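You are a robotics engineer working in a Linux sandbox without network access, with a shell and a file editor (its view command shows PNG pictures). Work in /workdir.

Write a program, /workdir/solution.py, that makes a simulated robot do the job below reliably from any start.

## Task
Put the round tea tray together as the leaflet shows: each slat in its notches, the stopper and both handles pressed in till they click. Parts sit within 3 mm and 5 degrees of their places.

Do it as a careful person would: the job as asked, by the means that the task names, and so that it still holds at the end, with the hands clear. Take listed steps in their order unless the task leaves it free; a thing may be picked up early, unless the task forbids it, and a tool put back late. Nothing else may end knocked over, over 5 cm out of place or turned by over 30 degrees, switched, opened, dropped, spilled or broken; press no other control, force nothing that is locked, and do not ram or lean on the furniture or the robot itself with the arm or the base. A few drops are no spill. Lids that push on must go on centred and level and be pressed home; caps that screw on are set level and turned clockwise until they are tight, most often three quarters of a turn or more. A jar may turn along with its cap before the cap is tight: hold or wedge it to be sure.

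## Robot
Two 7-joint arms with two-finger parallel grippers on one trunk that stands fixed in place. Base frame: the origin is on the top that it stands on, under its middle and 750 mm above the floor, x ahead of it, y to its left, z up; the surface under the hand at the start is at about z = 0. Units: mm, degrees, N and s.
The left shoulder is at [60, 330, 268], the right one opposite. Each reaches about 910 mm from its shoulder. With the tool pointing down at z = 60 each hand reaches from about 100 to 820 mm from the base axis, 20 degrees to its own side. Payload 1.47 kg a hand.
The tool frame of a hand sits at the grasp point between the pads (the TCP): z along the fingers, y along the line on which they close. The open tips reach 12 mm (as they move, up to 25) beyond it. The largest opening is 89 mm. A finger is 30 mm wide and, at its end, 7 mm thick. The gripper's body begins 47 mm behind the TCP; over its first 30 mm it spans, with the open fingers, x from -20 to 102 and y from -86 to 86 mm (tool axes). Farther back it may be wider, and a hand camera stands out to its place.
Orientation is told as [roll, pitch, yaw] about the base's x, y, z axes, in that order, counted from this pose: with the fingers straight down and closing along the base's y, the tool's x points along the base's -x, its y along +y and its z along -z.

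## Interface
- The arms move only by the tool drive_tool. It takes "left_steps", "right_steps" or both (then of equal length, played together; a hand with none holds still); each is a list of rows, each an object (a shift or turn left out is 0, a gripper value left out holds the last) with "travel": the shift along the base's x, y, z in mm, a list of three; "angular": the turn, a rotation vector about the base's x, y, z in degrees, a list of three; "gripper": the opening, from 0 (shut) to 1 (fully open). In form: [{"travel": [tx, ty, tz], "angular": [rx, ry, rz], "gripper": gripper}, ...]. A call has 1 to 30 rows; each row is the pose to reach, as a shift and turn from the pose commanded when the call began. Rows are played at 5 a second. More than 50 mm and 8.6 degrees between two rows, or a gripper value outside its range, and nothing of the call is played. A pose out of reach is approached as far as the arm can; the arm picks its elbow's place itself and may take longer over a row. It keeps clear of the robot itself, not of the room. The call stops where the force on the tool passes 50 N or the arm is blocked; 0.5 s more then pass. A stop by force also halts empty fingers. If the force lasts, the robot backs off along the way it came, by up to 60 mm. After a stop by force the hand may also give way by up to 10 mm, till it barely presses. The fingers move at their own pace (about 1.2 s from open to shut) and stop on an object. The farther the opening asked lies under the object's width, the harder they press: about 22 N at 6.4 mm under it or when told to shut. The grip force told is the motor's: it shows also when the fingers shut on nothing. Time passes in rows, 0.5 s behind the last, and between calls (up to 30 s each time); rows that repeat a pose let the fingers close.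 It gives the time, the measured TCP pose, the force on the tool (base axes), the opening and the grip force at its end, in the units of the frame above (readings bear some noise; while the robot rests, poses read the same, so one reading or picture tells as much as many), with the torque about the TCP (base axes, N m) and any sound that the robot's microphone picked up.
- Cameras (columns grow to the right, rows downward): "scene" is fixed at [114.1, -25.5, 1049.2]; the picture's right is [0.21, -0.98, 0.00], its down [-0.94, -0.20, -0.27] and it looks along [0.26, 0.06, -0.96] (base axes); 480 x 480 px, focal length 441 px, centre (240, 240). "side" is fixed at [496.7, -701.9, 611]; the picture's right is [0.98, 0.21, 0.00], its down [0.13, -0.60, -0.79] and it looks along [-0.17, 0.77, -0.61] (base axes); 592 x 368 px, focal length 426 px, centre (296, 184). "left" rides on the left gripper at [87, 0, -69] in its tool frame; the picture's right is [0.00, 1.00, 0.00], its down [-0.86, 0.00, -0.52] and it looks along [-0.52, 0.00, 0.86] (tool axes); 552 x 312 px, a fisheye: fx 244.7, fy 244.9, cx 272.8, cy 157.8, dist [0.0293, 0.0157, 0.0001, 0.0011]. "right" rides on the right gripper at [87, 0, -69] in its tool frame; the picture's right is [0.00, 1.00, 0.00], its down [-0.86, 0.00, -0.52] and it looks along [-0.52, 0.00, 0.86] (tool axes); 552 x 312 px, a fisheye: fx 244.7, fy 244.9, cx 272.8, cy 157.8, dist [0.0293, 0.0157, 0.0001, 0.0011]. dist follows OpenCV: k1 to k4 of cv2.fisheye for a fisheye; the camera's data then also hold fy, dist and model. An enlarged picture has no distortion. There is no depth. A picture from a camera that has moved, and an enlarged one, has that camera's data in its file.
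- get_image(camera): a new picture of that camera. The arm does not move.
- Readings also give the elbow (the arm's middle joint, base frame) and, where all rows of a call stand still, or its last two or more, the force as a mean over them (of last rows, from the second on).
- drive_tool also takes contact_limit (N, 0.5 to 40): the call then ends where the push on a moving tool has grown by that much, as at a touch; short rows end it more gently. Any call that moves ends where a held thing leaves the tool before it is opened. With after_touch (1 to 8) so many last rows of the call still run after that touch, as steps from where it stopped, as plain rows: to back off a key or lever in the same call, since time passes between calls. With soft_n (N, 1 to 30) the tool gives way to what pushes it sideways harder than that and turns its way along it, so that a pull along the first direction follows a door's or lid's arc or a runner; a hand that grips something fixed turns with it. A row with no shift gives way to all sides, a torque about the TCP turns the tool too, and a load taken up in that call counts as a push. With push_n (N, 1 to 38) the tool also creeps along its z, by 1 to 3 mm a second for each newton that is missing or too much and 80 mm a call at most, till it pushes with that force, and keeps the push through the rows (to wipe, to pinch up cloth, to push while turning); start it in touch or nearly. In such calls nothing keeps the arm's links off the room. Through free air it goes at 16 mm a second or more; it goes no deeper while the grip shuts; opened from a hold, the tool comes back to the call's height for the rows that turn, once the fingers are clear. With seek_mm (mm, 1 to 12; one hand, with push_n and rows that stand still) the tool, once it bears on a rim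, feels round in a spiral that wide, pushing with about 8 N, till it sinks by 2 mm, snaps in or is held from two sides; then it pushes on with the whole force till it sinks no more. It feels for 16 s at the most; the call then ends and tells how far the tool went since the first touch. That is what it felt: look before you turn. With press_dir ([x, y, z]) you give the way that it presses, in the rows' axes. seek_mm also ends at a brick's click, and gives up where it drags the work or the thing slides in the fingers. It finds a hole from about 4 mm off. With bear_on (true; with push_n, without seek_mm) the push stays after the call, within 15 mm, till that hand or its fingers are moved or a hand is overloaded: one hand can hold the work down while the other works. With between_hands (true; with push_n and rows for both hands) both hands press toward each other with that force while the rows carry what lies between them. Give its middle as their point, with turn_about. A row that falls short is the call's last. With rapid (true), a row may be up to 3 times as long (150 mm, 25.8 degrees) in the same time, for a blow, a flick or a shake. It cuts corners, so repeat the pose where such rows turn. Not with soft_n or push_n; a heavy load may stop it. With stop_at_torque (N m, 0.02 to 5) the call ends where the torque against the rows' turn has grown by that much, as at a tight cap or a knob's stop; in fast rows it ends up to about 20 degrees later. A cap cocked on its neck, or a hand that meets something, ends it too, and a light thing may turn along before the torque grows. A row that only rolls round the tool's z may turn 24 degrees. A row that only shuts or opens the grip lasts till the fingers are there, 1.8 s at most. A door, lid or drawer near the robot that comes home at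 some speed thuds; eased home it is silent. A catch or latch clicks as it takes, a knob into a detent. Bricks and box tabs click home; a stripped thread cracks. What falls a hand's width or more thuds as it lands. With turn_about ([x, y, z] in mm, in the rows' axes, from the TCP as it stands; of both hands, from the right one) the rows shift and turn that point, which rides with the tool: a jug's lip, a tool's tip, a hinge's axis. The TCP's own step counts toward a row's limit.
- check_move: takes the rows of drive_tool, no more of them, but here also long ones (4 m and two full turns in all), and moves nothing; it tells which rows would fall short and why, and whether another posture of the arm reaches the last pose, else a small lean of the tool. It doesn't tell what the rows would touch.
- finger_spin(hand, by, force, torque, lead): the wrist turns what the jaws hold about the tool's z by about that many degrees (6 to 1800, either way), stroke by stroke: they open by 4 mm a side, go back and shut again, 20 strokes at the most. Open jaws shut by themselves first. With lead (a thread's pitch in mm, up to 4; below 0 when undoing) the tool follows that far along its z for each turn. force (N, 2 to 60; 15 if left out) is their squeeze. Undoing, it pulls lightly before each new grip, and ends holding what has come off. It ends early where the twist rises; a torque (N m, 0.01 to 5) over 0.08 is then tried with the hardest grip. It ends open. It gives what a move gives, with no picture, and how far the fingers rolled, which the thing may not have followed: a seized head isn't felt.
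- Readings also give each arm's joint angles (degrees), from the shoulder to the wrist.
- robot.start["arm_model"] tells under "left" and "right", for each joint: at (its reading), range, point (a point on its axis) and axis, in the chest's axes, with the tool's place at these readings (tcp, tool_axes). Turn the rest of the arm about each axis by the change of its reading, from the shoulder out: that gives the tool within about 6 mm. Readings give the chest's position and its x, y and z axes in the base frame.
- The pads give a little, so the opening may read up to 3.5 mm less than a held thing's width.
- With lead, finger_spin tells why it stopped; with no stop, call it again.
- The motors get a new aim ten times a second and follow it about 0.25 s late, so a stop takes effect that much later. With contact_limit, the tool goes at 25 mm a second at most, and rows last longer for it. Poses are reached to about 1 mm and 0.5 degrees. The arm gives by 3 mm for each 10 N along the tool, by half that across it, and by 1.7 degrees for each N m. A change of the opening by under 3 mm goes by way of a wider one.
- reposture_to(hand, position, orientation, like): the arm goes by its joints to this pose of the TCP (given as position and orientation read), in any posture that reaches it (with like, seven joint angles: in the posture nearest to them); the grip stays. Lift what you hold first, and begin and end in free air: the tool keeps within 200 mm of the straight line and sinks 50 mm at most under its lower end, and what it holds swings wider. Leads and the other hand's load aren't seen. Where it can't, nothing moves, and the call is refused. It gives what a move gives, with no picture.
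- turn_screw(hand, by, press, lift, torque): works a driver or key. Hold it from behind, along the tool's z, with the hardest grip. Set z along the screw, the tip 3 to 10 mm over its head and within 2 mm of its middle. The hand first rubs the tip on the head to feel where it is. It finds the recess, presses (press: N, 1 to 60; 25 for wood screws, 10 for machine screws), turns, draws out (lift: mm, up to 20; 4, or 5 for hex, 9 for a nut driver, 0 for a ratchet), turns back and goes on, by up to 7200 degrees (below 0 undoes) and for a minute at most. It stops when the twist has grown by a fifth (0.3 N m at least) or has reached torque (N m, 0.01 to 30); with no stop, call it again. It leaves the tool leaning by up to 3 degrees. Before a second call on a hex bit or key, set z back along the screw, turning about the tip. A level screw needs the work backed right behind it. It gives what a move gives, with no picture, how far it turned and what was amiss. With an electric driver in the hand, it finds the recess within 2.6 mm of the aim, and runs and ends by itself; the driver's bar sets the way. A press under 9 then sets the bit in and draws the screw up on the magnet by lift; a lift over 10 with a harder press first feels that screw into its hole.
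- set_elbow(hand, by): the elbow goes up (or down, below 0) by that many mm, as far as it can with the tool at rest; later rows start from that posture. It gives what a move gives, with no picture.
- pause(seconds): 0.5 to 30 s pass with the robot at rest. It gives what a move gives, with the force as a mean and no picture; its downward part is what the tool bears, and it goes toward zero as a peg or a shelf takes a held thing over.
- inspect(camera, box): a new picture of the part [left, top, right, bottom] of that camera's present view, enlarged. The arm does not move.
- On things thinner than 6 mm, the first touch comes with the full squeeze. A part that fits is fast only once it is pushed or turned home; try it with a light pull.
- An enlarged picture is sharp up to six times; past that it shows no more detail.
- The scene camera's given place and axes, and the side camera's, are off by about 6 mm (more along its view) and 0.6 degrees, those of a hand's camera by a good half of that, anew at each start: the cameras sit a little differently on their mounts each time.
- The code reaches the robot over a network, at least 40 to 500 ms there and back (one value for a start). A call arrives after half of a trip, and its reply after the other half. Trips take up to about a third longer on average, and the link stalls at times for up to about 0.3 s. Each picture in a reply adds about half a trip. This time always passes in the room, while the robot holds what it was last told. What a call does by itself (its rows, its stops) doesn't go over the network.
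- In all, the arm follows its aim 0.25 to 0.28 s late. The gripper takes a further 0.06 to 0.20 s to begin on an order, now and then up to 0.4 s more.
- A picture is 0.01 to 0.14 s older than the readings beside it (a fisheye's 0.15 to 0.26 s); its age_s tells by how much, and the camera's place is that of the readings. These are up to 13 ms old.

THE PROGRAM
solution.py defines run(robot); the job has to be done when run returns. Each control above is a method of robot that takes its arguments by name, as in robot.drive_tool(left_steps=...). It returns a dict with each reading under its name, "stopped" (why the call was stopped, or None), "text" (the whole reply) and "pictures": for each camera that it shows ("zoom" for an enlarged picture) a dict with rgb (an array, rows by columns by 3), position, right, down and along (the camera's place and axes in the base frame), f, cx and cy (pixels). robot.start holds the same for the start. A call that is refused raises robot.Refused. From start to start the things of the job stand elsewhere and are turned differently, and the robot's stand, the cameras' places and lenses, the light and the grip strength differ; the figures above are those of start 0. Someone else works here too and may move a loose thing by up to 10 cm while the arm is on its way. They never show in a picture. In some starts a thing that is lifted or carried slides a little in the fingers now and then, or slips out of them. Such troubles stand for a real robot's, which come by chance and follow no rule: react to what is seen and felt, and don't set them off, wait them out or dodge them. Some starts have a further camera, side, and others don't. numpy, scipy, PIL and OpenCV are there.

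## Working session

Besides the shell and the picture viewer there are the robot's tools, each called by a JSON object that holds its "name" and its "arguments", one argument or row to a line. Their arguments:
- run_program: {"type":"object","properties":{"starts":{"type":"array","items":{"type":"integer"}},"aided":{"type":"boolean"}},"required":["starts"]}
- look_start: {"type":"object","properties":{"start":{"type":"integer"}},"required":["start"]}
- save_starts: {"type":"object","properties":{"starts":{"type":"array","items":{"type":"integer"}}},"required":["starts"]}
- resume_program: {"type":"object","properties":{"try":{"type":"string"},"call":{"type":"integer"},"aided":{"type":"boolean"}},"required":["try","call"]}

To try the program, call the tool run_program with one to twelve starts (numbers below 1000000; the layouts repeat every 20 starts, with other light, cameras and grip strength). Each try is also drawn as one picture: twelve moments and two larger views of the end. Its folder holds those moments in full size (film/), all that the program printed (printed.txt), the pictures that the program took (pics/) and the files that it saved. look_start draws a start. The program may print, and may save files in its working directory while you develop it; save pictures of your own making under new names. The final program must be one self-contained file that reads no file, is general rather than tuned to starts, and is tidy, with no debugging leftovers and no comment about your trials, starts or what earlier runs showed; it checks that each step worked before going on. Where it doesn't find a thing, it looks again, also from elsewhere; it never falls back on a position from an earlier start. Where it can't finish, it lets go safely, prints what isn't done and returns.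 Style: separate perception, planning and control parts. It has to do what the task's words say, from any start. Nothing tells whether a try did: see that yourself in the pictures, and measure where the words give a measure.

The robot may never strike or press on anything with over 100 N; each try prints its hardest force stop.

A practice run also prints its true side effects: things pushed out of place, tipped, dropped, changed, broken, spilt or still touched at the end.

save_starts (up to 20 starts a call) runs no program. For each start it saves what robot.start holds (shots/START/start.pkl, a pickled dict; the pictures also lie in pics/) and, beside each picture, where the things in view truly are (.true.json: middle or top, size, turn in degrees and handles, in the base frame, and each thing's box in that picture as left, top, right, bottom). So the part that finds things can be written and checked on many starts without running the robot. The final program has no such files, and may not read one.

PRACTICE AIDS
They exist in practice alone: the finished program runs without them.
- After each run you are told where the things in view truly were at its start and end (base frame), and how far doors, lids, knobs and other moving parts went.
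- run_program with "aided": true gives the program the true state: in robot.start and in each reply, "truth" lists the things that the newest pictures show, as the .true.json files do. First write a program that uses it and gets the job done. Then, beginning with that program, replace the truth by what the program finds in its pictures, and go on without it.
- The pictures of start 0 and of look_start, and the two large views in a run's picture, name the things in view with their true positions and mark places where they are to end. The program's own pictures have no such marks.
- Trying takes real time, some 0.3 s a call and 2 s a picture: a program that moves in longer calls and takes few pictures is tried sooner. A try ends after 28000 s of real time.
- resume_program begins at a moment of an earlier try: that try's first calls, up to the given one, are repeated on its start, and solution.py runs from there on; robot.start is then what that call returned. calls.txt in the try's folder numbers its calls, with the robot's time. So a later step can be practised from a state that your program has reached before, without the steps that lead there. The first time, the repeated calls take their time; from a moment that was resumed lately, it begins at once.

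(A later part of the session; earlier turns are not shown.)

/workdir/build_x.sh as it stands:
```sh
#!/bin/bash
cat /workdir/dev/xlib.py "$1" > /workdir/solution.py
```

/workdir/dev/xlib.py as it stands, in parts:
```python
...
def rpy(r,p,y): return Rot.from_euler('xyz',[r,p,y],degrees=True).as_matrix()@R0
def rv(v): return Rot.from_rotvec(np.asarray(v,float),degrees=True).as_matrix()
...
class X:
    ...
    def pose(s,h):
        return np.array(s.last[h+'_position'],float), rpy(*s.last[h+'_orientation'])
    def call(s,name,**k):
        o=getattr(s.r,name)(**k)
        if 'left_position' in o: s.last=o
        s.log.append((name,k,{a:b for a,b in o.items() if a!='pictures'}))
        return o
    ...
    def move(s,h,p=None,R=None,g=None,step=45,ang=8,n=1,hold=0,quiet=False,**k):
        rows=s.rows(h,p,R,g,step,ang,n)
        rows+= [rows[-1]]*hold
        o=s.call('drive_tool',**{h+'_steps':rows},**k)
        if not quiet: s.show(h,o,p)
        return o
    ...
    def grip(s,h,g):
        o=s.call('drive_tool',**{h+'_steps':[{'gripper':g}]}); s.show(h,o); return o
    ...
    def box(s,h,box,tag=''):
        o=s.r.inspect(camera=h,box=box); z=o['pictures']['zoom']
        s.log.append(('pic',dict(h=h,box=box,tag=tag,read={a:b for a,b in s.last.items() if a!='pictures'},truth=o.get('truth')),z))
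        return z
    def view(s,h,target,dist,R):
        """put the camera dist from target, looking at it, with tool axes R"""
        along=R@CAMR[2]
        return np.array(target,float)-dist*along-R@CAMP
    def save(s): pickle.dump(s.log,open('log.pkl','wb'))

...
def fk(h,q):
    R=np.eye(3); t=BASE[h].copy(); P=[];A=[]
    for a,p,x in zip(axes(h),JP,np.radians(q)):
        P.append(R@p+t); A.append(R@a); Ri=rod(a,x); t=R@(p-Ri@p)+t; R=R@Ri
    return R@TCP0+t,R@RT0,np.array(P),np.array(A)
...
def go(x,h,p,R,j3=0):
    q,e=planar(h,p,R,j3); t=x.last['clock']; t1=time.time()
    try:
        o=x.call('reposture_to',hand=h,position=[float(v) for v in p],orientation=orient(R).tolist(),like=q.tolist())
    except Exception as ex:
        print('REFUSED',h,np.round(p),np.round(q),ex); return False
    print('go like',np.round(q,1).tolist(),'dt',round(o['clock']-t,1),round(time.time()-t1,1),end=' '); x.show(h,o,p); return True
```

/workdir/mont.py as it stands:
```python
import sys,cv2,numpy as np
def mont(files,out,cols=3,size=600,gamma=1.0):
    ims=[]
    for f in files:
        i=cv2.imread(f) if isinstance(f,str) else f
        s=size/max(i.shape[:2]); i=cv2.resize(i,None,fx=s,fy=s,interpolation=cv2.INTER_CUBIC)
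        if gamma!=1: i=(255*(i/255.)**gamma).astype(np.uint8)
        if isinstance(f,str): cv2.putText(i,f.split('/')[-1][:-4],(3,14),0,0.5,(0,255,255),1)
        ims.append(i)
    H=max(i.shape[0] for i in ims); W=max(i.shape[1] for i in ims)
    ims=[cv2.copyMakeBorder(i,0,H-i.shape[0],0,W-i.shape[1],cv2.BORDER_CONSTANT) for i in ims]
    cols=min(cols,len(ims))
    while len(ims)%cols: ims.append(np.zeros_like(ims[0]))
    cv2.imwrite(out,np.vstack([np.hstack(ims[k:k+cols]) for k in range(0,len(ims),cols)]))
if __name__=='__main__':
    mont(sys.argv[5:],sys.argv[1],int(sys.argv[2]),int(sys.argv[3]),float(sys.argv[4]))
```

View /workdir/pics/m.png

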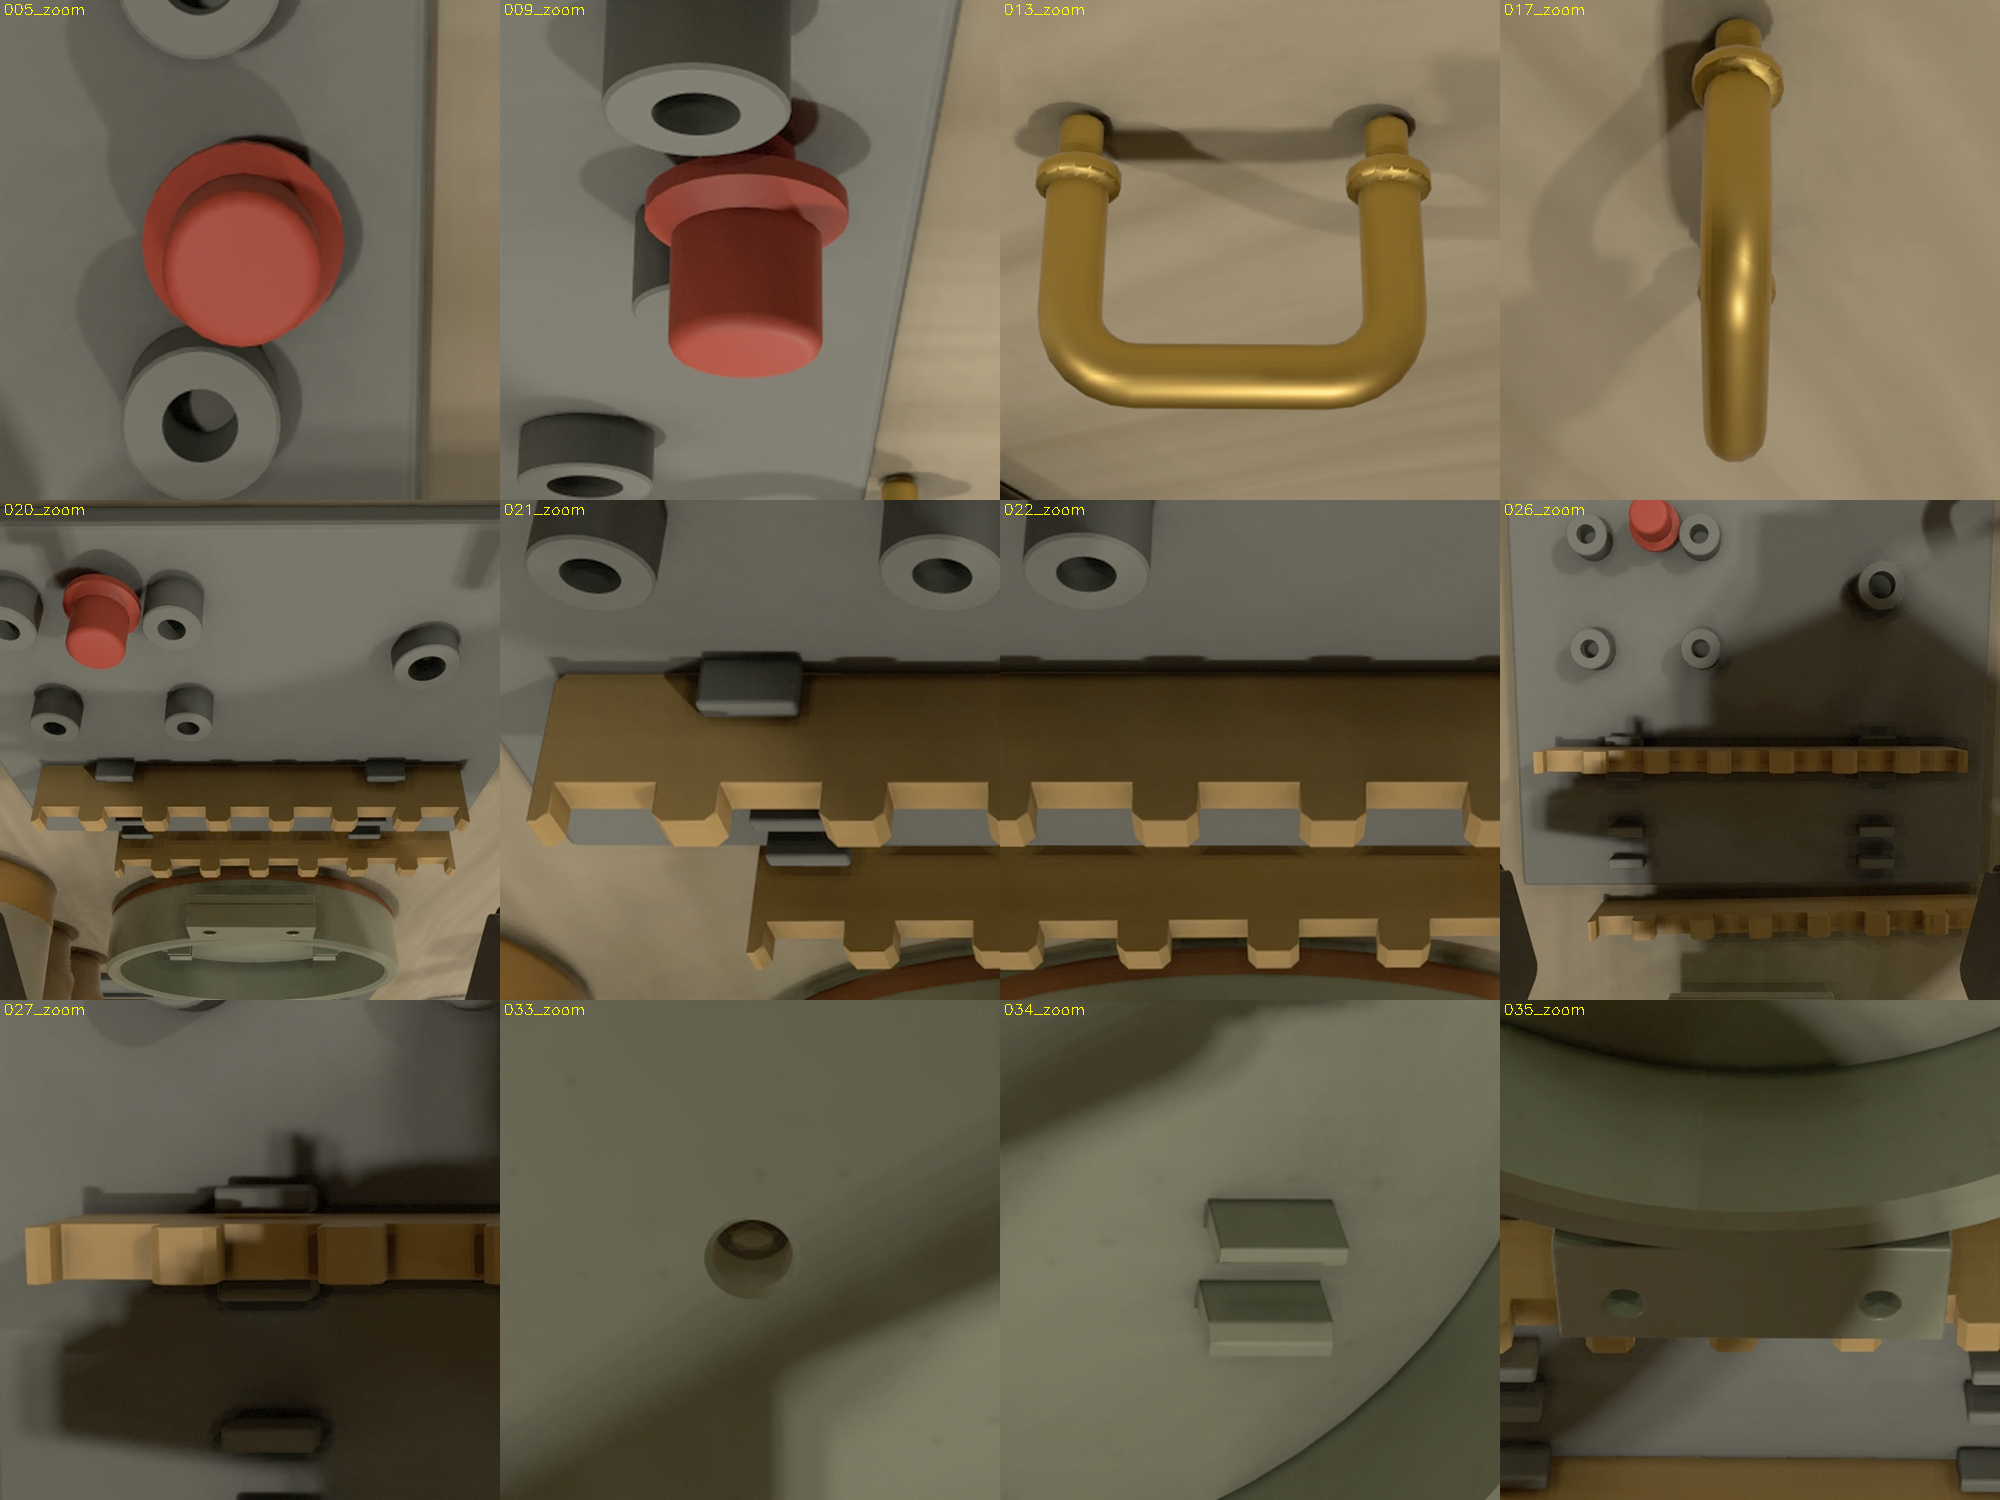

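View /workdir/pics/m2.png

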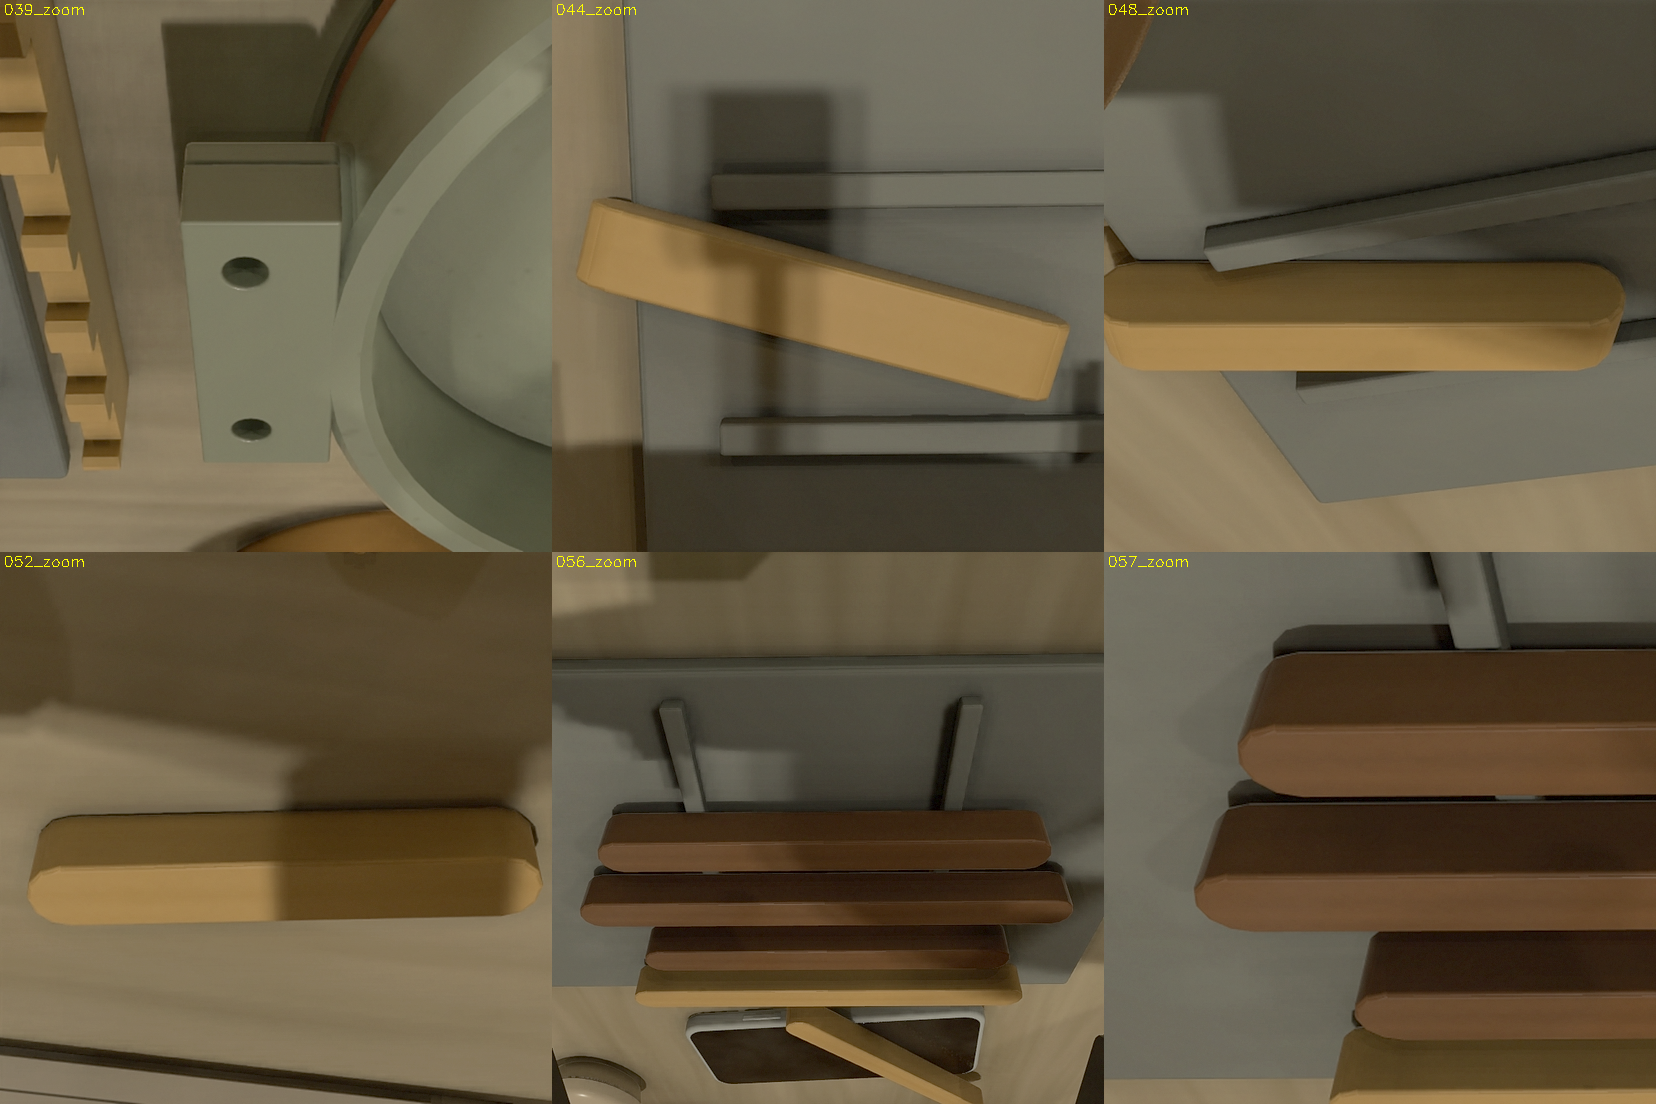

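```bash
cd /workdir; cat > dev/a1.py <<'E'
import sys; sys.path.insert(0,'/workdir/dev')
from xlib import *
np.set_printoptions(precision=2,suppress=True,linewidth=200)
log=pickle.load(open('runs/004_start0/log.pkl','rb'))
prev=None
for n,k,o in log:
    if n=='pic':
        h=k['h']; r=k['read']; R=rpy(*r[h+'_orientation']); p=np.array(r[h+'_position'])
        Rc=np.array([o['right'],o['down'],o['along']])
        pf,Rf,pts,_=fk(h,r[h+'_joint angles'])
        print(h,k['tag'],'cam',(o['position']-p)@R, Rot.from_matrix(CAMR.T@Rc@R).as_rotvec(degrees=True),'camfk',(o['position']-pf)@Rf, 'fk',pf-p, 'settle',p-prev[h+'_position'], round(o['f']),k['box'])
    elif n=='reposture_to': prev=o
print(log[2][2]['text'])
E
python3 dev/a1.py
```

```text
right stopper cam [ 87.11  -0.36 -68.97] [-0.09 -0.09  0.01] camfk [ 87.    -0.71 -69.01] fk [ 0.15 -0.25 -0.03] settle [0.3 0.1 0.1] 2059 [241, 125, 304, 187]
right stopper cam [ 87.06  -0.49 -69.39] [-0.   -0.01  0.03] camfk [ 86.95  -0.33 -69.28] fk [0.15 0.24 0.15] settle [-0.5  0.3 -0.3] 2059 [241, 143, 304, 169]
right handle cam [ 86.39   0.31 -69.16] [ 0.07 -0.03 -0.05] camfk [ 86.92   0.71 -69.29] fk [ 0.24 -0.74  0.18] settle [-0.2  0.  -0.1] 1692 [235, 135, 314, 174]
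right handle cam [ 86.44  -0.23 -68.94] [ 0.01  0.04 -0.  ] camfk [ 87.01  -0.35 -69.12] fk [0.1  0.66 0.16] settle [-0.1  0.1  0. ] 1690 [235, 130, 314, 180]
right bearer cam [ 86.41  -0.57 -68.94] [0.01 0.03 0.07] camfk [ 86.08  -0.71 -69.19] fk [-0.18 -0.14 -0.28] settle [ 0.4 -0.1  0.1] 655 [177, 84, 368, 193]
right bearer cam [ 86.41  -0.57 -68.94] [0.01 0.03 0.07] camfk [ 86.08  -0.71 -69.19] fk [-0.18 -0.14 -0.28] settle [ 0.4 -0.1  0.1] 1727 [182, 136, 256, 174]
right bearer cam [ 86.41  -0.57 -68.94] [0.01 0.03 0.07] camfk [ 86.08  -0.71 -69.19] fk [-0.18 -0.14 -0.28] settle [ 0.4 -0.1  0.1] 1735 [234, 136, 311, 174]
right bearer cam [ 86.27  -0.52 -69.36] [-0.05 -0.03 -0.04] camfk [ 85.77  -0.41 -69.64] fk [ 0.07 -0.73 -0.12] settle [ 0.1 -0.1  0. ] 639 [176, 58, 367, 249]
right bearer cam [ 86.27  -0.52 -69.36] [-0.06 -0.03 -0.04] camfk [ 85.77  -0.41 -69.64] fk [ 0.07 -0.73 -0.12] settle [ 0.1 -0.1  0. ] 1690 [181, 119, 255, 195]
right tubc cam [ 87.2    0.48 -69.5 ] [ 0.02 -0.13 -0.03] camfk [ 87.42   0.02 -69.02] fk [ 0.38 -0.15  0.39] settle [0.3 0.1 0.3] 2059 [240, 128, 304, 183]
right guide cam [ 87.2    0.48 -69.5 ] [ 0.02 -0.13 -0.03] camfk [ 87.42   0.02 -69.02] fk [ 0.38 -0.15  0.39] settle [0.3 0.1 0.3] 2059 [292, 154, 350, 202]
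right ear cam [ 87.2    0.48 -69.5 ] [ 0.02 -0.13 -0.03] camfk [ 87.42   0.02 -69.02] fk [ 0.38 -0.15  0.39] settle [0.3 0.1 0.3] 1749 [236, 223, 308, 267]
right ear cam [ 86.23   0.36 -68.99] [ 0.01 -0.06 -0.01] camfk [ 86.46   0.16 -68.89] fk [0.14 0.17 0.02] settle [-0.1 -0.1 -0.2] 1209 [218, 116, 327, 187]
left slat cam [ 86.41   0.1  -69.11] [-0.06  0.02  0.02] camfk [ 86.43   0.18 -69.43] fk [ 0.02 -0.03 -0.26] settle [ 0.2 -0.1  0.3] 1063 [211, 95, 333, 214]
left slat cam [ 86.74   0.19 -68.9 ] [ 0.02  0.04 -0.  ] camfk [ 87.06  -0.05 -69.46] fk [-0.29  0.64 -0.3 ] settle [-0.3  0.4 -0.3] 1123 [217, 116, 334, 185]
left slat cam [ 86.75   0.2  -69.25] [-0.   -0.03 -0.02] camfk [ 86.57   0.37 -69.32] fk [-0.14 -0.3  -0.14] settle [-0.1 -0.3 -0.2] 1334 [220, 114, 319, 191]
left rack cam [ 86.82   0.02 -69.15] [0.02 0.05 0.02] camfk [ 86.5    0.4  -68.81] fk [ 0.29 -0.43  0.19] settle [0.3 0.  0.1] 607 [172, 62, 373, 206]
left rack cam [ 86.82   0.02 -69.15] [0.02 0.05 0.02] camfk [ 86.5    0.4  -68.81] fk [ 0.29 -0.43  0.19] settle [0.3 0.  0.1] 1497 [165, 126, 248, 181]
clock: 7.6
left_position: [349.9, 300.0, 250.5]
left_orientation: [0.2, 0.0, 90.0]
left_wrist_force: [-0.2, -0.3, 0.3]
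left_mean force: [-0.01, -0.09, -0.1]
left_wrist_torque: [0.03, 0.0, 0.01]
left_opening: 89.1
left_gripper_force: 0.1
left_joint angles: [6.3, -36.8, -0.3, 145.5, -0.2, 71.4, -83.9]
left_elbow: [-69.8, 345.0, 531.8]
right_position: [312.5, -293.9, 91.1]
right_orientation: [0.2, 20.1, -179.9]
right_wrist_force: [-0.1, 0.5, 0.0]
right_mean force: [-0.05, 0.13, 0.07]
right_wrist_torque: [0.03, 0.01, -0.04]
right_opening: 88.9
right_gripper_force: 0.0
right_joint angles: [48.4, -19.5, -19.3, 161.9, 137.9, -24.4, -114.0]
right_elbow: [39.8, -378.3, 561.4]
chest position: [0.1, 0.1, 267.9]
chest axes: [[1.0, 0.0, 0.0], [0.0, 1.0, 0.0], [0.0, 0.0, 1.0]]
```

```bash
cd /workdir; cat > /tmp/t.py <<'E'
def run(robot):
    x=X(robot); t0=time.time()
    def look(h,T,dist,R,rad,tag,j3=0):
        if go(x,h,x.view(h,T,dist,R),R,j3):
            x.call('pause',seconds=.5)
    def chk(h,p,R=None,step=2):
        rows=x.rows(h,p,R,step=step)
        o=robot.check_move(**{h+'_steps':rows}); print('CHECK',len(rows),np.round(x.pose(h)[0]),'->',p,o['text'][:400], [k for k in o if k!='text'])
    go(x,'right',[330,-250,300],rpy(0,0,90))
    go(x,'left',[330,100,220],rpy(0,0,180))
    look('right',[330,100,290],330,rpy(0,-59,90),0,'')
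    x.box('right',[170,60,376,266],'gside')
    x.grip('left',.15); x.box('right',[236,170,310,244],'gside')
    go(x,'left',[330,100,220],rpy(0,0,270))
    x.box('right',[170,60,376,266],'gfront'); x.box('right',[236,170,310,244],'gfront')
    x.box('left',[172,110,372,310],'own')
    x.grip('left',1); x.box('right',[170,60,376,266],'gfront')
    x.grip('left',.4); x.box('right',[170,60,376,266],'gfront')
    x.grip('left',0); x.box('right',[236,170,310,244],'gfront')
    x.grip('left',.15); x.grip('right',.3)
    go(x,'right',[300,-200,300],rpy(0,0,0))
    M=np.array([300,0,230.])
    RL=rv([-45,0,0])@rpy(0,0,180); RR=rv([45,0,0])@rpy(0,0,0)
    go(x,'left',M+[20,0,0]-RL[:,2]*18,RL)
    for dx in (-50,-30,-20,-14):
        p=M+[dx,0,0]-RR[:,2]*18
        if dx==-50: go(x,'right',p-RR[:,2]*58,RR)
        else: x.move('right',p-RR[:,2]*58,RR)
        chk('right',p)
    x.move('right',M+[-20,0,0]-RR[:,2]*76,RR)
    x.move('right',M+[-20,0,0]-RR[:,2]*18,RR,step=6,contact_limit=5)
    x.box('right',[172,110,372,310],'own')
    x.move('right',M+[-20,0,0]-RR[:,2]*100,RR)
    # head on
    RL=rv([-90,0,0])@rpy(0,0,180); RR=rv([90,0,0])@rpy(0,0,180)
    go(x,'right',M+[0,-82,0],RR); go(x,'left',M+[0,22,0],RL)
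    chk('right',M+[0,-22,0])
    x.move('right',M+[0,-26,0],RR,step=6,contact_limit=5)
    x.box('right',[172,110,372,310],'own')
    print(time.time()-t0)
    x.save()
E
./build_x.sh /tmp/t.py
```

```text
(no output)
```

{"name": "run_program", "arguments": {
  "starts": [0,20,40]
}}

```text
start 0: the program ran to its end; ended at 68 s after 38 calls; force stops 0; side effects: none; picture: runs/005_start0/film.png
truly, at the start (base frame, mm): longest dark slat middle [288.0, 245.0, 20.0], turned 0.0 degrees; long pale slat middle [251.0, 391.0, 17.0], turned 133.0 degrees; long pale slat middle [288.0, 303.0, 20.0], turned 0.0 degrees; short dark slat middle [289.0, 216.0, 20.0], turned 0.0 degrees; short dark slat middle [288.0, 274.0, 20.0], turned 0.0 degrees; short pale slat middle [454.0, 242.0, 15.0], turned -15.0 degrees; short pale slat middle [560.0, 239.0, 7.0], turned -78.0 degrees; notched bearer middle [287.0, -140.0, 12.0], turned -179.0 degrees; notched bearer middle [302.0, -206.0, 20.0], turned 0.0 degrees; brass handle middle [487.0, -295.0, 22.0], turned -26.0 degrees; brass handle middle [198.0, -299.0, 22.0], turned -156.0 degrees; red drain stopper middle [338.0, -294.0, 19.0], turned -90.0 degrees; kettle lid middle [506.0, -172.0, 207.0], turned to 80.0 degrees (shut 0.0, open 80.0); kettle lid button middle [502.0, -195.0, 148.0], slid to -0.0 (shut 0.0, open 3.0); stoneware cup middle [468.0, -13.0, 35.0], turned 111.0 degrees; electric kettle middle [511.0, -140.0, 74.0], turned -99.0 degrees
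truly, at the end (base frame, mm): longest dark slat middle [288.0, 245.0, 20.0], turned 0.0 degrees; long pale slat middle [251.0, 391.0, 17.0], turned 133.0 degrees; long pale slat middle [288.0, 303.0, 20.0], turned 0.0 degrees; short dark slat middle [289.0, 216.0, 20.0], turned 0.0 degrees; short dark slat middle [288.0, 274.0, 20.0], turned 0.0 degrees; short pale slat middle [454.0, 242.0, 15.0], turned -15.0 degrees; short pale slat middle [560.0, 239.0, 7.0], turned -78.0 degrees; notched bearer middle [287.0, -140.0, 12.0], turned -179.0 degrees; notched bearer middle [302.0, -206.0, 20.0], turned 0.0 degrees; brass handle middle [487.0, -295.0, 22.0], turned -26.0 degrees; brass handle middle [198.0, -299.0, 22.0], turned -156.0 degrees; red drain stopper middle [338.0, -294.0, 19.0], turned -90.0 degrees; stoneware tub middle [302.0, 0.0, 21.0], turned -90.0 degrees; kettle lid middle [506.0, -172.0, 207.0], turned to 80.0 degrees (shut 0.0, open 80.0); stoneware cup middle [468.0, -13.0, 35.0], turned 111.0 degrees; stoneware cup middle [469.0, 75.0, 35.0], turned 44.0 degrees
truly, parts that move: kettle lid turns from 0 (shut) to 80 (open) degrees: 80 at the start, 80 to 80 on the way, 80 at the end; kettle lid button slides from 0 (shut) to 3 (open) mm: -0 at the start, -0 to -0 on the way, -0 at the end
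CK 29 [250. -54. 284.] -> [250.         -12.72792206 242.72792206] every row is in reach ['stopped', 'every row is in reach', 'pictures']
right want [270.0, -53.7, 283.7] at [269.8, -54.1, 283.0] [45.1, 0.2, -0.3] F [-0.2, -0.8, 0.9] T [0.02, 0.01, -0.01] op 26.2 0.2 q [39.3, -48.4, -3.6, 160.1, 45.5, 48.2, -168.6] None []
CHECK 29 [270. -54. 283.] -> [270.         -12.72792206 242.72792206] every row is in reach ['stopped', 'every row is in reach', 'pictures']
right want [280.0, -53.7, 283.7] at [279.6, -53.3, 284.2] [44.7, -0.3, 0.1] F [-0.7, 0.2, 0.8] T [0.0, 0.01, -0.04] op 26.2 0.1 q [41.0, -46.3, -5.7, 158.6, 43.7, 47.2, -169.0] None []
CHECK 30 [280. -53. 284.] -> [280.         -12.72792206 242.72792206] every row is in reach ['stopped', 'every row is in reach', 'pictures']
right want [286.0, -53.7, 283.7] at [286.5, -53.8, 283.4] [45.1, -0.2, 0.1] F [-0.3, -0.8, -0.8] T [-0.04, 0.06, -0.02] op 26.2 0.0 q [42.8, -45.0, -8.2, 158.1, 43.0, 46.2, -169.7] None []
CHECK 29 [286. -54. 283.] -> [286.         -12.72792206 242.72792206] every row is in reach ['stopped', 'every row is in reach', 'pictures']
right want [280.0, -53.7, 283.7] at [279.7, -53.5, 284.0] [45.1, 0.2, 0.1] F [-0.2, 0.8, 0.8] T [0.01, 0.01, 0.01] op 26.2 0.1 q [42.6, -46.3, -7.5, 158.8, 42.9, 46.7, -168.4] None []
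right want [280.0, -12.7, 242.7] at [280.9, -13.3, 243.2] [45.0, 0.3, -0.4] F [0.2, -0.3, 0.0] T [0.02, 0.05, -0.02] op 26.2 0.0 q [62.7, -38.0, -17.0, 160.5, 43.0, 28.6, -167.0] None []
right want [280.0, -70.7, 300.7] at [277.4, -70.6, 299.4] [45.3, -0.4, 0.0] F [1.0, 0.0, 0.3] T [-0.01, 0.01, 0.02] op 26.2 0.0 q [50.1, -52.5, -16.5, 159.5, 30.6, 46.6, -160.0] None []
go like [0.3, -14.6, 0.0, 166.9, 90.3, 89.8, -62.4] dt 3.0 3.4 right want [300.0, -82.0, 230.0] at [300.0, -81.7, 229.9] [-90.0, -0.3, -179.9] F [0.1, 0.1, -0.8] T [0.0, 0.02, 0.02] op 26.2 0.1 q [0.0, -14.4, 0.4, 166.8, 90.3, 89.9, -62.1] None []
go like [16.6, -12.6, 0.0, 165.0, 104.8, 82.4, -63.3] dt 2.4 2.7 left want [300.0, 22.0, 230.0] at [300.7, 22.6, 229.7] [90.0, 0.2, 179.9] F [0.2, 0.3, -0.5] T [-0.02, 0.03, -0.03] op 13.8 0.0 q [16.8, -12.4, -0.5, 164.8, 104.4, 82.5, -63.6] None []
CHECK 30 [300. -82. 230.] -> [300. -22. 230.] every row is in reach ['stopped', 'every row is in reach', 'pictures']
right want [300.0, -26.0, 230.0] at [299.8, -26.4, 229.8] [-90.0, -0.1, -179.9] F [0.4, -0.4, 0.2] T [0.01, -0.01, 0.02] op 27.0 0.1 q [7.6, -12.9, 7.8, 165.2, 104.2, 84.6, -62.8] None []
82.91162538528442

start 20: the program ran to its end; ended at 57 s after 38 calls; force stops 0; side effects: none; picture: runs/005_start20/film.png
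truly, at the start (base frame, mm): longest dark slat middle [288.0, 245.0, 20.0], turned 0.0 degrees; long pale slat middle [251.0, 392.0, 17.0], turned 133.0 degrees; long pale slat middle [288.0, 303.0, 20.0], turned 0.0 degrees; short dark slat middle [289.0, 216.0, 20.0], turned 0.0 degrees; short dark slat middle [288.0, 274.0, 20.0], turned 0.0 degrees; short pale slat middle [454.0, 243.0, 15.0], turned -15.0 degrees; short pale slat middle [560.0, 239.0, 7.0], turned -78.0 degrees; notched bearer middle [287.0, -140.0, 12.0], turned -179.0 degrees; notched bearer middle [302.0, -206.0, 20.0], turned 0.0 degrees; brass handle middle [487.0, -295.0, 22.0], turned -26.0 degrees; brass handle middle [198.0, -299.0, 22.0], turned -156.0 degrees; red drain stopper middle [338.0, -294.0, 19.0], turned -90.0 degrees; kettle lid middle [506.0, -172.0, 207.0], turned to 80.0 degrees (shut 0.0, open 80.0); kettle lid button middle [502.0, -195.0, 148.0], slid to -0.0 (shut 0.0, open 3.0); slat board middle [333.0, 245.0, 7.0], turned -90.0 degrees; earbud case lid middle [432.0, 446.0, 20.0], turned to -0.0 degrees (shut 0.0, open 100.0)
truly, at the end (base frame, mm): longest dark slat middle [288.0, 245.0, 20.0], turned 0.0 degrees; long pale slat middle [251.0, 392.0, 17.0], turned 133.0 degrees; long pale slat middle [288.0, 303.0, 20.0], turned 0.0 degrees; short dark slat middle [289.0, 216.0, 20.0], turned 0.0 degrees; short dark slat middle [288.0, 274.0, 20.0], turned 0.0 degrees; short pale slat middle [454.0, 243.0, 15.0], turned -15.0 degrees; short pale slat middle [560.0, 239.0, 7.0], turned -78.0 degrees; notched bearer middle [287.0, -140.0, 12.0], turned -179.0 degrees; notched bearer middle [302.0, -206.0, 20.0], turned 0.0 degrees; brass handle middle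 [487.0, -295.0, 22.0], turned -26.0 degrees; brass handle middle [198.0, -299.0, 22.0], turned -156.0 degrees; red drain stopper middle [338.0, -294.0, 19.0], turned -90.0 degrees; stoneware tub middle [302.0, 0.0, 21.0], turned -90.0 degrees; kettle lid middle [506.0, -172.0, 207.0], turned to 80.0 degrees (shut 0.0, open 80.0); stoneware cup middle [469.0, -13.0, 35.0], turned 111.0 degrees; stoneware cup middle [469.0, 75.0, 35.0], turned 44.0 degrees
truly, parts that move: kettle lid turns from 0 (shut) to 80 (open) degrees: 80 at the start, 80 to 80 on the way, 80 at the end; kettle lid button slides from 0 (shut) to 3 (open) mm: -0 at the start, -0 to -0 on the way, -0 at the end; earbud case lid turns from 0 (shut) to 100 (open) degrees: -0 at the start, -0 to -0 on the way, -0 at the end
HECK 30 [250. -54. 284.] -> [250.         -12.72792206 242.72792206] every row is in reach ['stopped', 'every row is in reach', 'pictures']
right want [270.0, -53.7, 283.7] at [270.5, -53.5, 283.1] [45.0, 0.1, 0.1] F [0.4, -0.2, -0.6] T [0.0, 0.04, 0.0] op 26.5 0.1 q [39.7, -48.1, -4.0, 159.9, 45.2, 48.1, -168.9] None []
CHECK 29 [270. -54. 283.] -> [270.         -12.72792206 242.72792206] every row is in reach ['stopped', 'every row is in reach', 'pictures']
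right want [280.0, -53.7, 283.7] at [280.4, -53.8, 284.1] [45.1, -0.4, 0.1] F [0.6, 0.1, -0.3] T [-0.03, 0.01, 0.02] op 26.5 0.0 q [41.1, -46.4, -6.1, 158.9, 44.1, 46.9, -169.6] None []
CHECK 30 [280. -54. 284.] -> [280.         -12.72792206 242.72792206] every row is in reach ['stopped', 'every row is in reach', 'pictures']
right want [286.0, -53.7, 283.7] at [285.7, -53.6, 283.5] [45.0, 0.1, -0.5] F [0.9, 0.1, -0.2] T [0.01, -0.01, 0.01] op 26.5 0.1 q [41.1, -45.1, -6.5, 158.1, 44.2, 46.7, -169.6] None []
CHECK 29 [286. -54. 284.] -> [286.         -12.72792206 242.72792206] every row is in reach ['stopped', 'every row is in reach', 'pictures']
right want [280.0, -53.7, 283.7] at [279.2, -54.2, 283.8] [45.0, 0.0, 0.0] F [0.1, -0.3, 0.5] T [0.0, -0.03, 0.0] op 26.5 0.0 q [41.1, -46.4, -6.1, 158.8, 44.0, 47.3, -169.2] None []
right want [280.0, -12.7, 242.7] at [280.3, -12.2, 242.7] [45.0, 0.1, 0.1] F [0.3, 0.0, -0.6] T [-0.02, 0.02, -0.03] op 26.5 0.1 q [66.3, -38.6, -20.3, 160.8, 39.6, 27.1, -164.8] None []
right want [280.0, -70.7, 300.7] at [279.9, -71.3, 300.6] [45.1, 0.0, -0.1] F [0.4, -0.6, -1.0] T [-0.01, -0.02, -0.01] op 26.5 0.1 q [52.7, -52.7, -18.9, 159.1, 27.7, 45.9, -157.7] None []
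go like [0.3, -14.6, 0.0, 166.9, 90.3, 89.8, -62.4] dt 2.8 2.9 right want [300.0, -82.0, 230.0] at [299.7, -81.7, 229.7] [-90.1, -0.4, -179.9] F [0.0, 0.5, 0.1] T [0.1, -0.02, 0.02] op 26.5 0.1 q [0.4, -14.4, -0.1, 166.9, 90.2, 89.9, -62.2] None []
go like [16.6, -12.6, 0.0, 165.0, 104.8, 82.4, -63.3] dt 2.1 2.3 left want [300.0, 22.0, 230.0] at [299.9, 22.1, 229.5] [90.0, 0.2, -179.9] F [0.1, -0.4, 0.0] T [-0.01, 0.01, -0.03] op 13.9 0.0 q [16.5, -12.6, 0.0, 165.1, 104.9, 82.4, -63.6] None []
CHECK 30 [300. -82. 230.] -> [300. -22. 230.] every row is in reach ['stopped', 'every row is in reach', 'pictures']
right want [300.0, -26.0, 230.0] at [299.8, -26.5, 229.9] [-90.1, -0.1, -179.8] F [0.0, -0.4, 0.4] T [-0.01, 0.02, 0.01] op 26.5 0.3 q [8.0, -12.8, 7.3, 165.2, 104.1, 84.6, -62.9] None []
75.43583655357361

start 40: the program ran to its end; ended at 61 s after 38 calls; force stops 0; side effects: none; picture: runs/005_start40/film.png
truly, at the start (base frame, mm): longest dark slat middle [288.0, 245.0, 20.0], turned 0.0 degrees; long pale slat middle [251.0, 391.0, 17.0], turned 133.0 degrees; long pale slat middle [288.0, 303.0, 20.0], turned 0.0 degrees; short dark slat middle [289.0, 216.0, 20.0], turned 0.0 degrees; short dark slat middle [288.0, 274.0, 20.0], turned 0.0 degrees; short pale slat middle [454.0, 242.0, 15.0], turned -15.0 degrees; short pale slat middle [560.0, 239.0, 7.0], turned -78.0 degrees; notched bearer middle [287.0, -140.0, 12.0], turned -179.0 degrees; notched bearer middle [302.0, -206.0, 20.0], turned 0.0 degrees; brass handle middle [487.0, -295.0, 22.0], turned -26.0 degrees; brass handle middle [198.0, -299.0, 22.0], turned -156.0 degrees; red drain stopper middle [338.0, -294.0, 19.0], turned -90.0 degrees; kettle lid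 middle [506.0, -172.0, 207.0], turned to 80.0 degrees (shut 0.0, open 80.0); kettle lid button middle [502.0, -195.0, 148.0], slid to -0.0 (shut 0.0, open 3.0); electric kettle middle [511.0, -140.0, 74.0], turned -99.0 degrees; stoneware cup middle [468.0, -13.0, 35.0], turned 111.0 degrees
truly, at the end (base frame, mm): longest dark slat middle [288.0, 245.0, 20.0], turned 0.0 degrees; long pale slat middle [251.0, 391.0, 17.0], turned 133.0 degrees; long pale slat middle [288.0, 303.0, 20.0], turned 0.0 degrees; short dark slat middle [289.0, 216.0, 20.0], turned 0.0 degrees; short dark slat middle [288.0, 274.0, 20.0], turned 0.0 degrees; short pale slat middle [454.0, 242.0, 15.0], turned -15.0 degrees; short pale slat middle [560.0, 239.0, 7.0], turned -78.0 degrees; notched bearer middle [287.0, -140.0, 12.0], turned -179.0 degrees; notched bearer middle [302.0, -206.0, 20.0], turned 0.0 degrees; brass handle middle [487.0, -295.0, 22.0], turned -26.0 degrees; brass handle middle [198.0, -299.0, 22.0], turned -156.0 degrees; red drain stopper middle [338.0, -294.0, 19.0], turned -90.0 degrees; stoneware tub middle [302.0, 0.0, 21.0], turned -90.0 degrees; kettle lid middle [506.0, -172.0, 207.0], turned to 80.0 degrees (shut 0.0, open 80.0); stoneware cup middle [468.0, -13.0, 35.0], turned 111.0 degrees; stoneware cup middle [469.0, 75.0, 35.0], turned 44.0 degrees
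truly, parts that move: kettle lid turns from 0 (shut) to 80 (open) degrees: 80 at the start, 80 to 80 on the way, 80 at the end; kettle lid button slides from 0 (shut) to 3 (open) mm: -0 at the start, -0 to -0 on the way, -0 at the end
ECK 30 [250. -54. 284.] -> [250.         -12.72792206 242.72792206] every row is in reach ['stopped', 'every row is in reach', 'pictures']
right want [270.0, -53.7, 283.7] at [270.6, -53.2, 282.9] [45.3, 0.1, 0.1] F [-0.6, 0.4, 0.2] T [-0.04, -0.02, 0.02] op 26.6 0.0 q [39.7, -48.1, -4.0, 159.9, 45.7, 48.1, -169.3] None []
CHECK 29 [271. -53. 283.] -> [270.         -12.72792206 242.72792206] every row is in reach ['stopped', 'every row is in reach', 'pictures']
right want [280.0, -53.7, 283.7] at [279.7, -55.4, 284.1] [44.8, 0.0, 0.0] F [0.3, -0.5, 0.7] T [-0.01, -0.02, -0.02] op 26.6 0.0 q [39.3, -46.4, -4.9, 158.6, 44.8, 48.4, -169.9] None []
CHECK 30 [280. -55. 284.] -> [280.         -12.72792206 242.72792206] every row is in reach ['stopped', 'every row is in reach', 'pictures']
right want [286.0, -53.7, 283.7] at [284.8, -53.1, 283.6] [44.8, 0.1, 0.1] F [-0.7, -0.2, 0.6] T [0.0, -0.04, -0.01] op 26.6 0.0 q [41.1, -44.9, -6.5, 157.8, 44.0, 47.2, -169.8] None []
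CHECK 29 [285. -53. 284.] -> [286.         -12.72792206 242.72792206] every row is in reach ['stopped', 'every row is in reach', 'pictures']
right want [280.0, -53.7, 283.7] at [280.5, -53.5, 284.0] [45.3, -0.5, 0.0] F [0.3, -0.1, -0.7] T [0.0, 0.02, -0.01] op 26.6 0.0 q [41.2, -46.5, -6.1, 159.0, 44.4, 46.7, -169.8] None []
right want [280.0, -12.7, 242.7] at [279.3, -12.6, 242.6] [45.1, -0.1, -0.2] F [0.8, 0.0, -0.3] T [0.0, 0.0, -0.04] op 26.6 0.1 q [64.6, -38.5, -18.4, 161.0, 41.6, 27.4, -166.0] None []
right want [280.0, -70.7, 300.7] at [280.5, -71.5, 301.2] [45.0, 0.1, -0.1] F [0.7, -0.2, -0.8] T [-0.02, 0.0, 0.0] op 26.6 0.0 q [51.3, -52.1, -17.8, 158.7, 29.1, 46.7, -158.8] None []
go like [0.3, -14.6, 0.0, 166.9, 90.3, 89.8, -62.4] dt 2.9 2.6 right want [300.0, -82.0, 230.0] at [300.3, -81.8, 229.7] [-90.0, 0.0, -179.9] F [0.8, 0.7, 0.6] T [-0.03, 0.02, 0.0] op 26.6 0.0 q [0.4, -14.4, 0.0, 166.8, 90.3, 89.8, -62.4] None []
go like [16.6, -12.6, 0.0, 165.0, 104.8, 82.4, -63.3] dt 2.1 1.8 left want [300.0, 22.0, 230.0] at [300.3, 22.2, 230.0] [90.1, 0.0, -180.0] F [-0.5, -0.1, 0.7] T [0.02, 0.01, -0.01] op 14.2 0.1 q [16.6, -12.6, -0.1, 165.0, 104.7, 82.4, -63.4] None []
CHECK 30 [300. -82. 230.] -> [300. -22. 230.] every row is in reach ['stopped', 'every row is in reach', 'pictures']
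right want [300.0, -26.0, 230.0] at [299.3, -26.4, 230.6] [-89.9, 0.0, -179.9] F [0.5, -0.6, -0.2] T [-0.01, 0.02, 0.01] op 26.6 0.1 q [8.0, -13.3, 7.5, 165.4, 104.2, 84.3, -62.6] None []
76.87962532043457
```

```bash
cd /workdir; d=$(ls -d runs/*_start0 | tail -1); cut -c1-700 $d/printed.txt | sed 's/ F \[.*op / op /'; python3 mont.py pics/m.png 4 500 0.6 $d/pics/*_zoom.png
```

```text
go like [16.5, -39.3, 0.0, 139.0, 0.0, 80.3, 106.5] dt 5.8 5.8 right want [330, -250, 300] at [329.8, -250.1, 300.1] [-0.2, -0.1, 90.1] op 88.9 0.1 q [17.9, -39.5, -1.1, 139.1, -0.6, 80.2, 107.1] None []
go like [40.4, -21.8, 0.0, 139.9, 0.0, 61.9, 40.4] dt 4.8 5.5 left want [330, 100, 220] at [330.2, 99.6, 220.1] [-0.2, -0.2, -179.9] op 89.1 0.0 q [38.0, -21.6, 2.3, 139.6, 0.9, 62.2, 39.7] None []
go like [1.2, -40.4, 0.0, 151.4, 61.0, 78.4, 72.4] dt 2.5 1.9 right want [330.0, -126.1, 328.0] at [330.5, -126.1, 328.0] [0.2, -58.9, 90.0] op 88.9 0.0 q [1.7, -40.1, -0.3, 151.2, 60.8, 78.3, 72.5] None []
left want None at [330.2, 99.7, 220.0] [-0.2, -0.1, -180.0] op 13.4 0.1 q [38.0, -21.6, 2.3, 139.6, 0.9, 62.2, 39.7] None []
go like [40.4, -21.8, 0.0, 139.9, 0.0, 61.9, 130.4] dt 3.7 3.1 left want [330, 100, 220] at [329.8, 100.5, 219.9] [0.0, -0.1, -90.0] op 13.4 0.1 q [39.6, -21.9, 0.7, 140.0, 0.4, 61.9, 130.1] None []
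left want None at [329.9, 100.5, 219.8] [0.0, -0.1, -90.0] op 88.7 0.1 q [39.6, -21.9, 0.7, 140.0, 0.4, 61.9, 130.1] None []
left want None at [329.9, 100.5, 219.8] [0.0, -0.1, -90.0] op 35.8 0.1 q [39.6, -21.9, 0.7, 140.0, 0.4, 61.9, 130.1] None []
left want None at [329.9, 100.5, 219.7] [0.0, -0.1, -90.0] op 0.1 17.8 q [39.6, -21.9, 0.7, 140.0, 0.4, 61.9, 130.1] None []
left want None at [329.9, 100.5, 219.7] [0.0, -0.1, -90.0] op 13.8 0.0 q [39.6, -21.9, 0.7, 140.0, 0.4, 61.9, 130.1] None []
right want None at [330.0, -125.9, 327.6] [0.2, -59.0, 90.0] op 26.2 0.0 q [1.7, -40.2, -0.4, 151.3, 60.8, 78.2, 72.4] None []
go like [28.4, -41.2, 0.0, 140.1, 0.0, 81.1, -151.6] dt 5.5 5.6 right want [300, -200, 300] at [299.8, -200.3, 300.3] [0.1, 0.0, -0.1] op 26.2 0.0 q [30.3, -41.3, -1.4, 140.1, -0.9, 81.2, -150.5] None []
go like [38.4, -27.9, 0.0, 152.6, 59.1, 40.2, -3.6] dt 3.8 4.7 left want [320.0, 12.7, 242.7] at [319.7, 12.7, 242.8] [45.1, 0.1, -179.9] op 13.8 0.0 q [38.2, -28.0, 0.3, 152.7, 59.4, 40.1, -3.7] None []
go like [37.7, -53.0, 0.0, 162.3, 46.9, 50.1, -166.9] dt 2.0 2.2 right want [250.0, -53.7, 283.7] at [250.1, -53.5, 283.5] [45.0, 0.1, 0.2] op 26.2 0.1 q [39.3, -52.7, -1.5, 162.3, 45.7, 49.3, -166.3] None []
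CHECK 29 [250. -54. 284.] -> [250.         -12.72792206 242.72792206] every row is in reach ['stopped', 'every row is in reach', 'pictures']
right want [270.0, -53.7, 283.7] at [269.8, -54.1, 283.0] [45.1, 0.2, -0.3] op 26.2 0.2 q [39.3, -48.4, -3.6, 160.1, 45.5, 48.2, -168.6] None []
CHECK 29 [270. -54. 283.] -> [270.         -12.72792206 242.72792206] every row is in reach ['stopped', 'every row is in reach', 'pictures']
right want [280.0, -53.7, 283.7] at [279.6, -53.3, 284.2] [44.7, -0.3, 0.1] op 26.2 0.1 q [41.0, -46.3, -5.7, 158.6, 43.7, 47.2, -169.0] None []
CHECK 30 [280. -53. 284.] -> [280.         -12.72792206 242.72792206] every row is in reach ['stopped', 'every row is in reach', 'pictures']
right want [286.0, -53.7, 283.7] at [286.5, -53.8, 283.4] [45.1, -0.2, 0.1] op 26.2 0.0 q [42.8, -45.0, -8.2, 158.1, 43.0, 46.2, -169.7] None []
CHECK 29 [286. -54. 283.] -> [286.         -12.72792206 242.72792206] every row is in reach ['stopped', 'every row is in reach', 'pictures']
right want [280.0, -53.7, 283.7] at [279.7, -53.5, 284.0] [45.1, 0.2, 0.1] op 26.2 0.1 q [42.6, -46.3, -7.5, 158.8, 42.9, 46.7, -168.4] None []
right want [280.0, -12.7, 242.7] at [280.9, -13.3, 243.2] [45.0, 0.3, -0.4] op 26.2 0.0 q [62.7, -38.0, -17.0, 160.5, 43.0, 28.6, -167.0] None []
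right want [280.0, -70.7, 300.7] at [277.4, -70.6, 299.4] [45.3, -0.4, 0.0] op 26.2 0.0 q [50.1, -52.5, -16.5, 159.5, 30.6, 46.6, -160.0] None []
go like [0.3, -14.6, 0.0, 166.9, 90.3, 89.8, -62.4] dt 3.0 3.4 right want [300.0, -82.0, 230.0] at [300.0, -81.7, 229.9] [-90.0, -0.3, -179.9] op 26.2 0.1 q [0.0, -14.4, 0.4, 166.8, 90.3, 89.9, -62.1] None []
go like [16.6, -12.6, 0.0, 165.0, 104.8, 82.4, -63.3] dt 2.4 2.7 left want [300.0, 22.0, 230.0] at [300.7, 22.6, 229.7] [90.0, 0.2, 179.9] op 13.8 0.0 q [16.8, -12.4, -0.5, 164.8, 104.4, 82.5, -63.6] None []
CHECK 30 [300. -82. 230.] -> [300. -22. 230.] every row is in reach ['stopped', 'every row is in reach', 'pictures']
right want [300.0, -26.0, 230.0] at [299.8, -26.4, 229.8] [-90.0, -0.1, -179.9] op 27.0 0.1 q [7.6, -12.9, 7.8, 165.2, 104.2, 84.6, -62.8] None []
82.91162538528442
```

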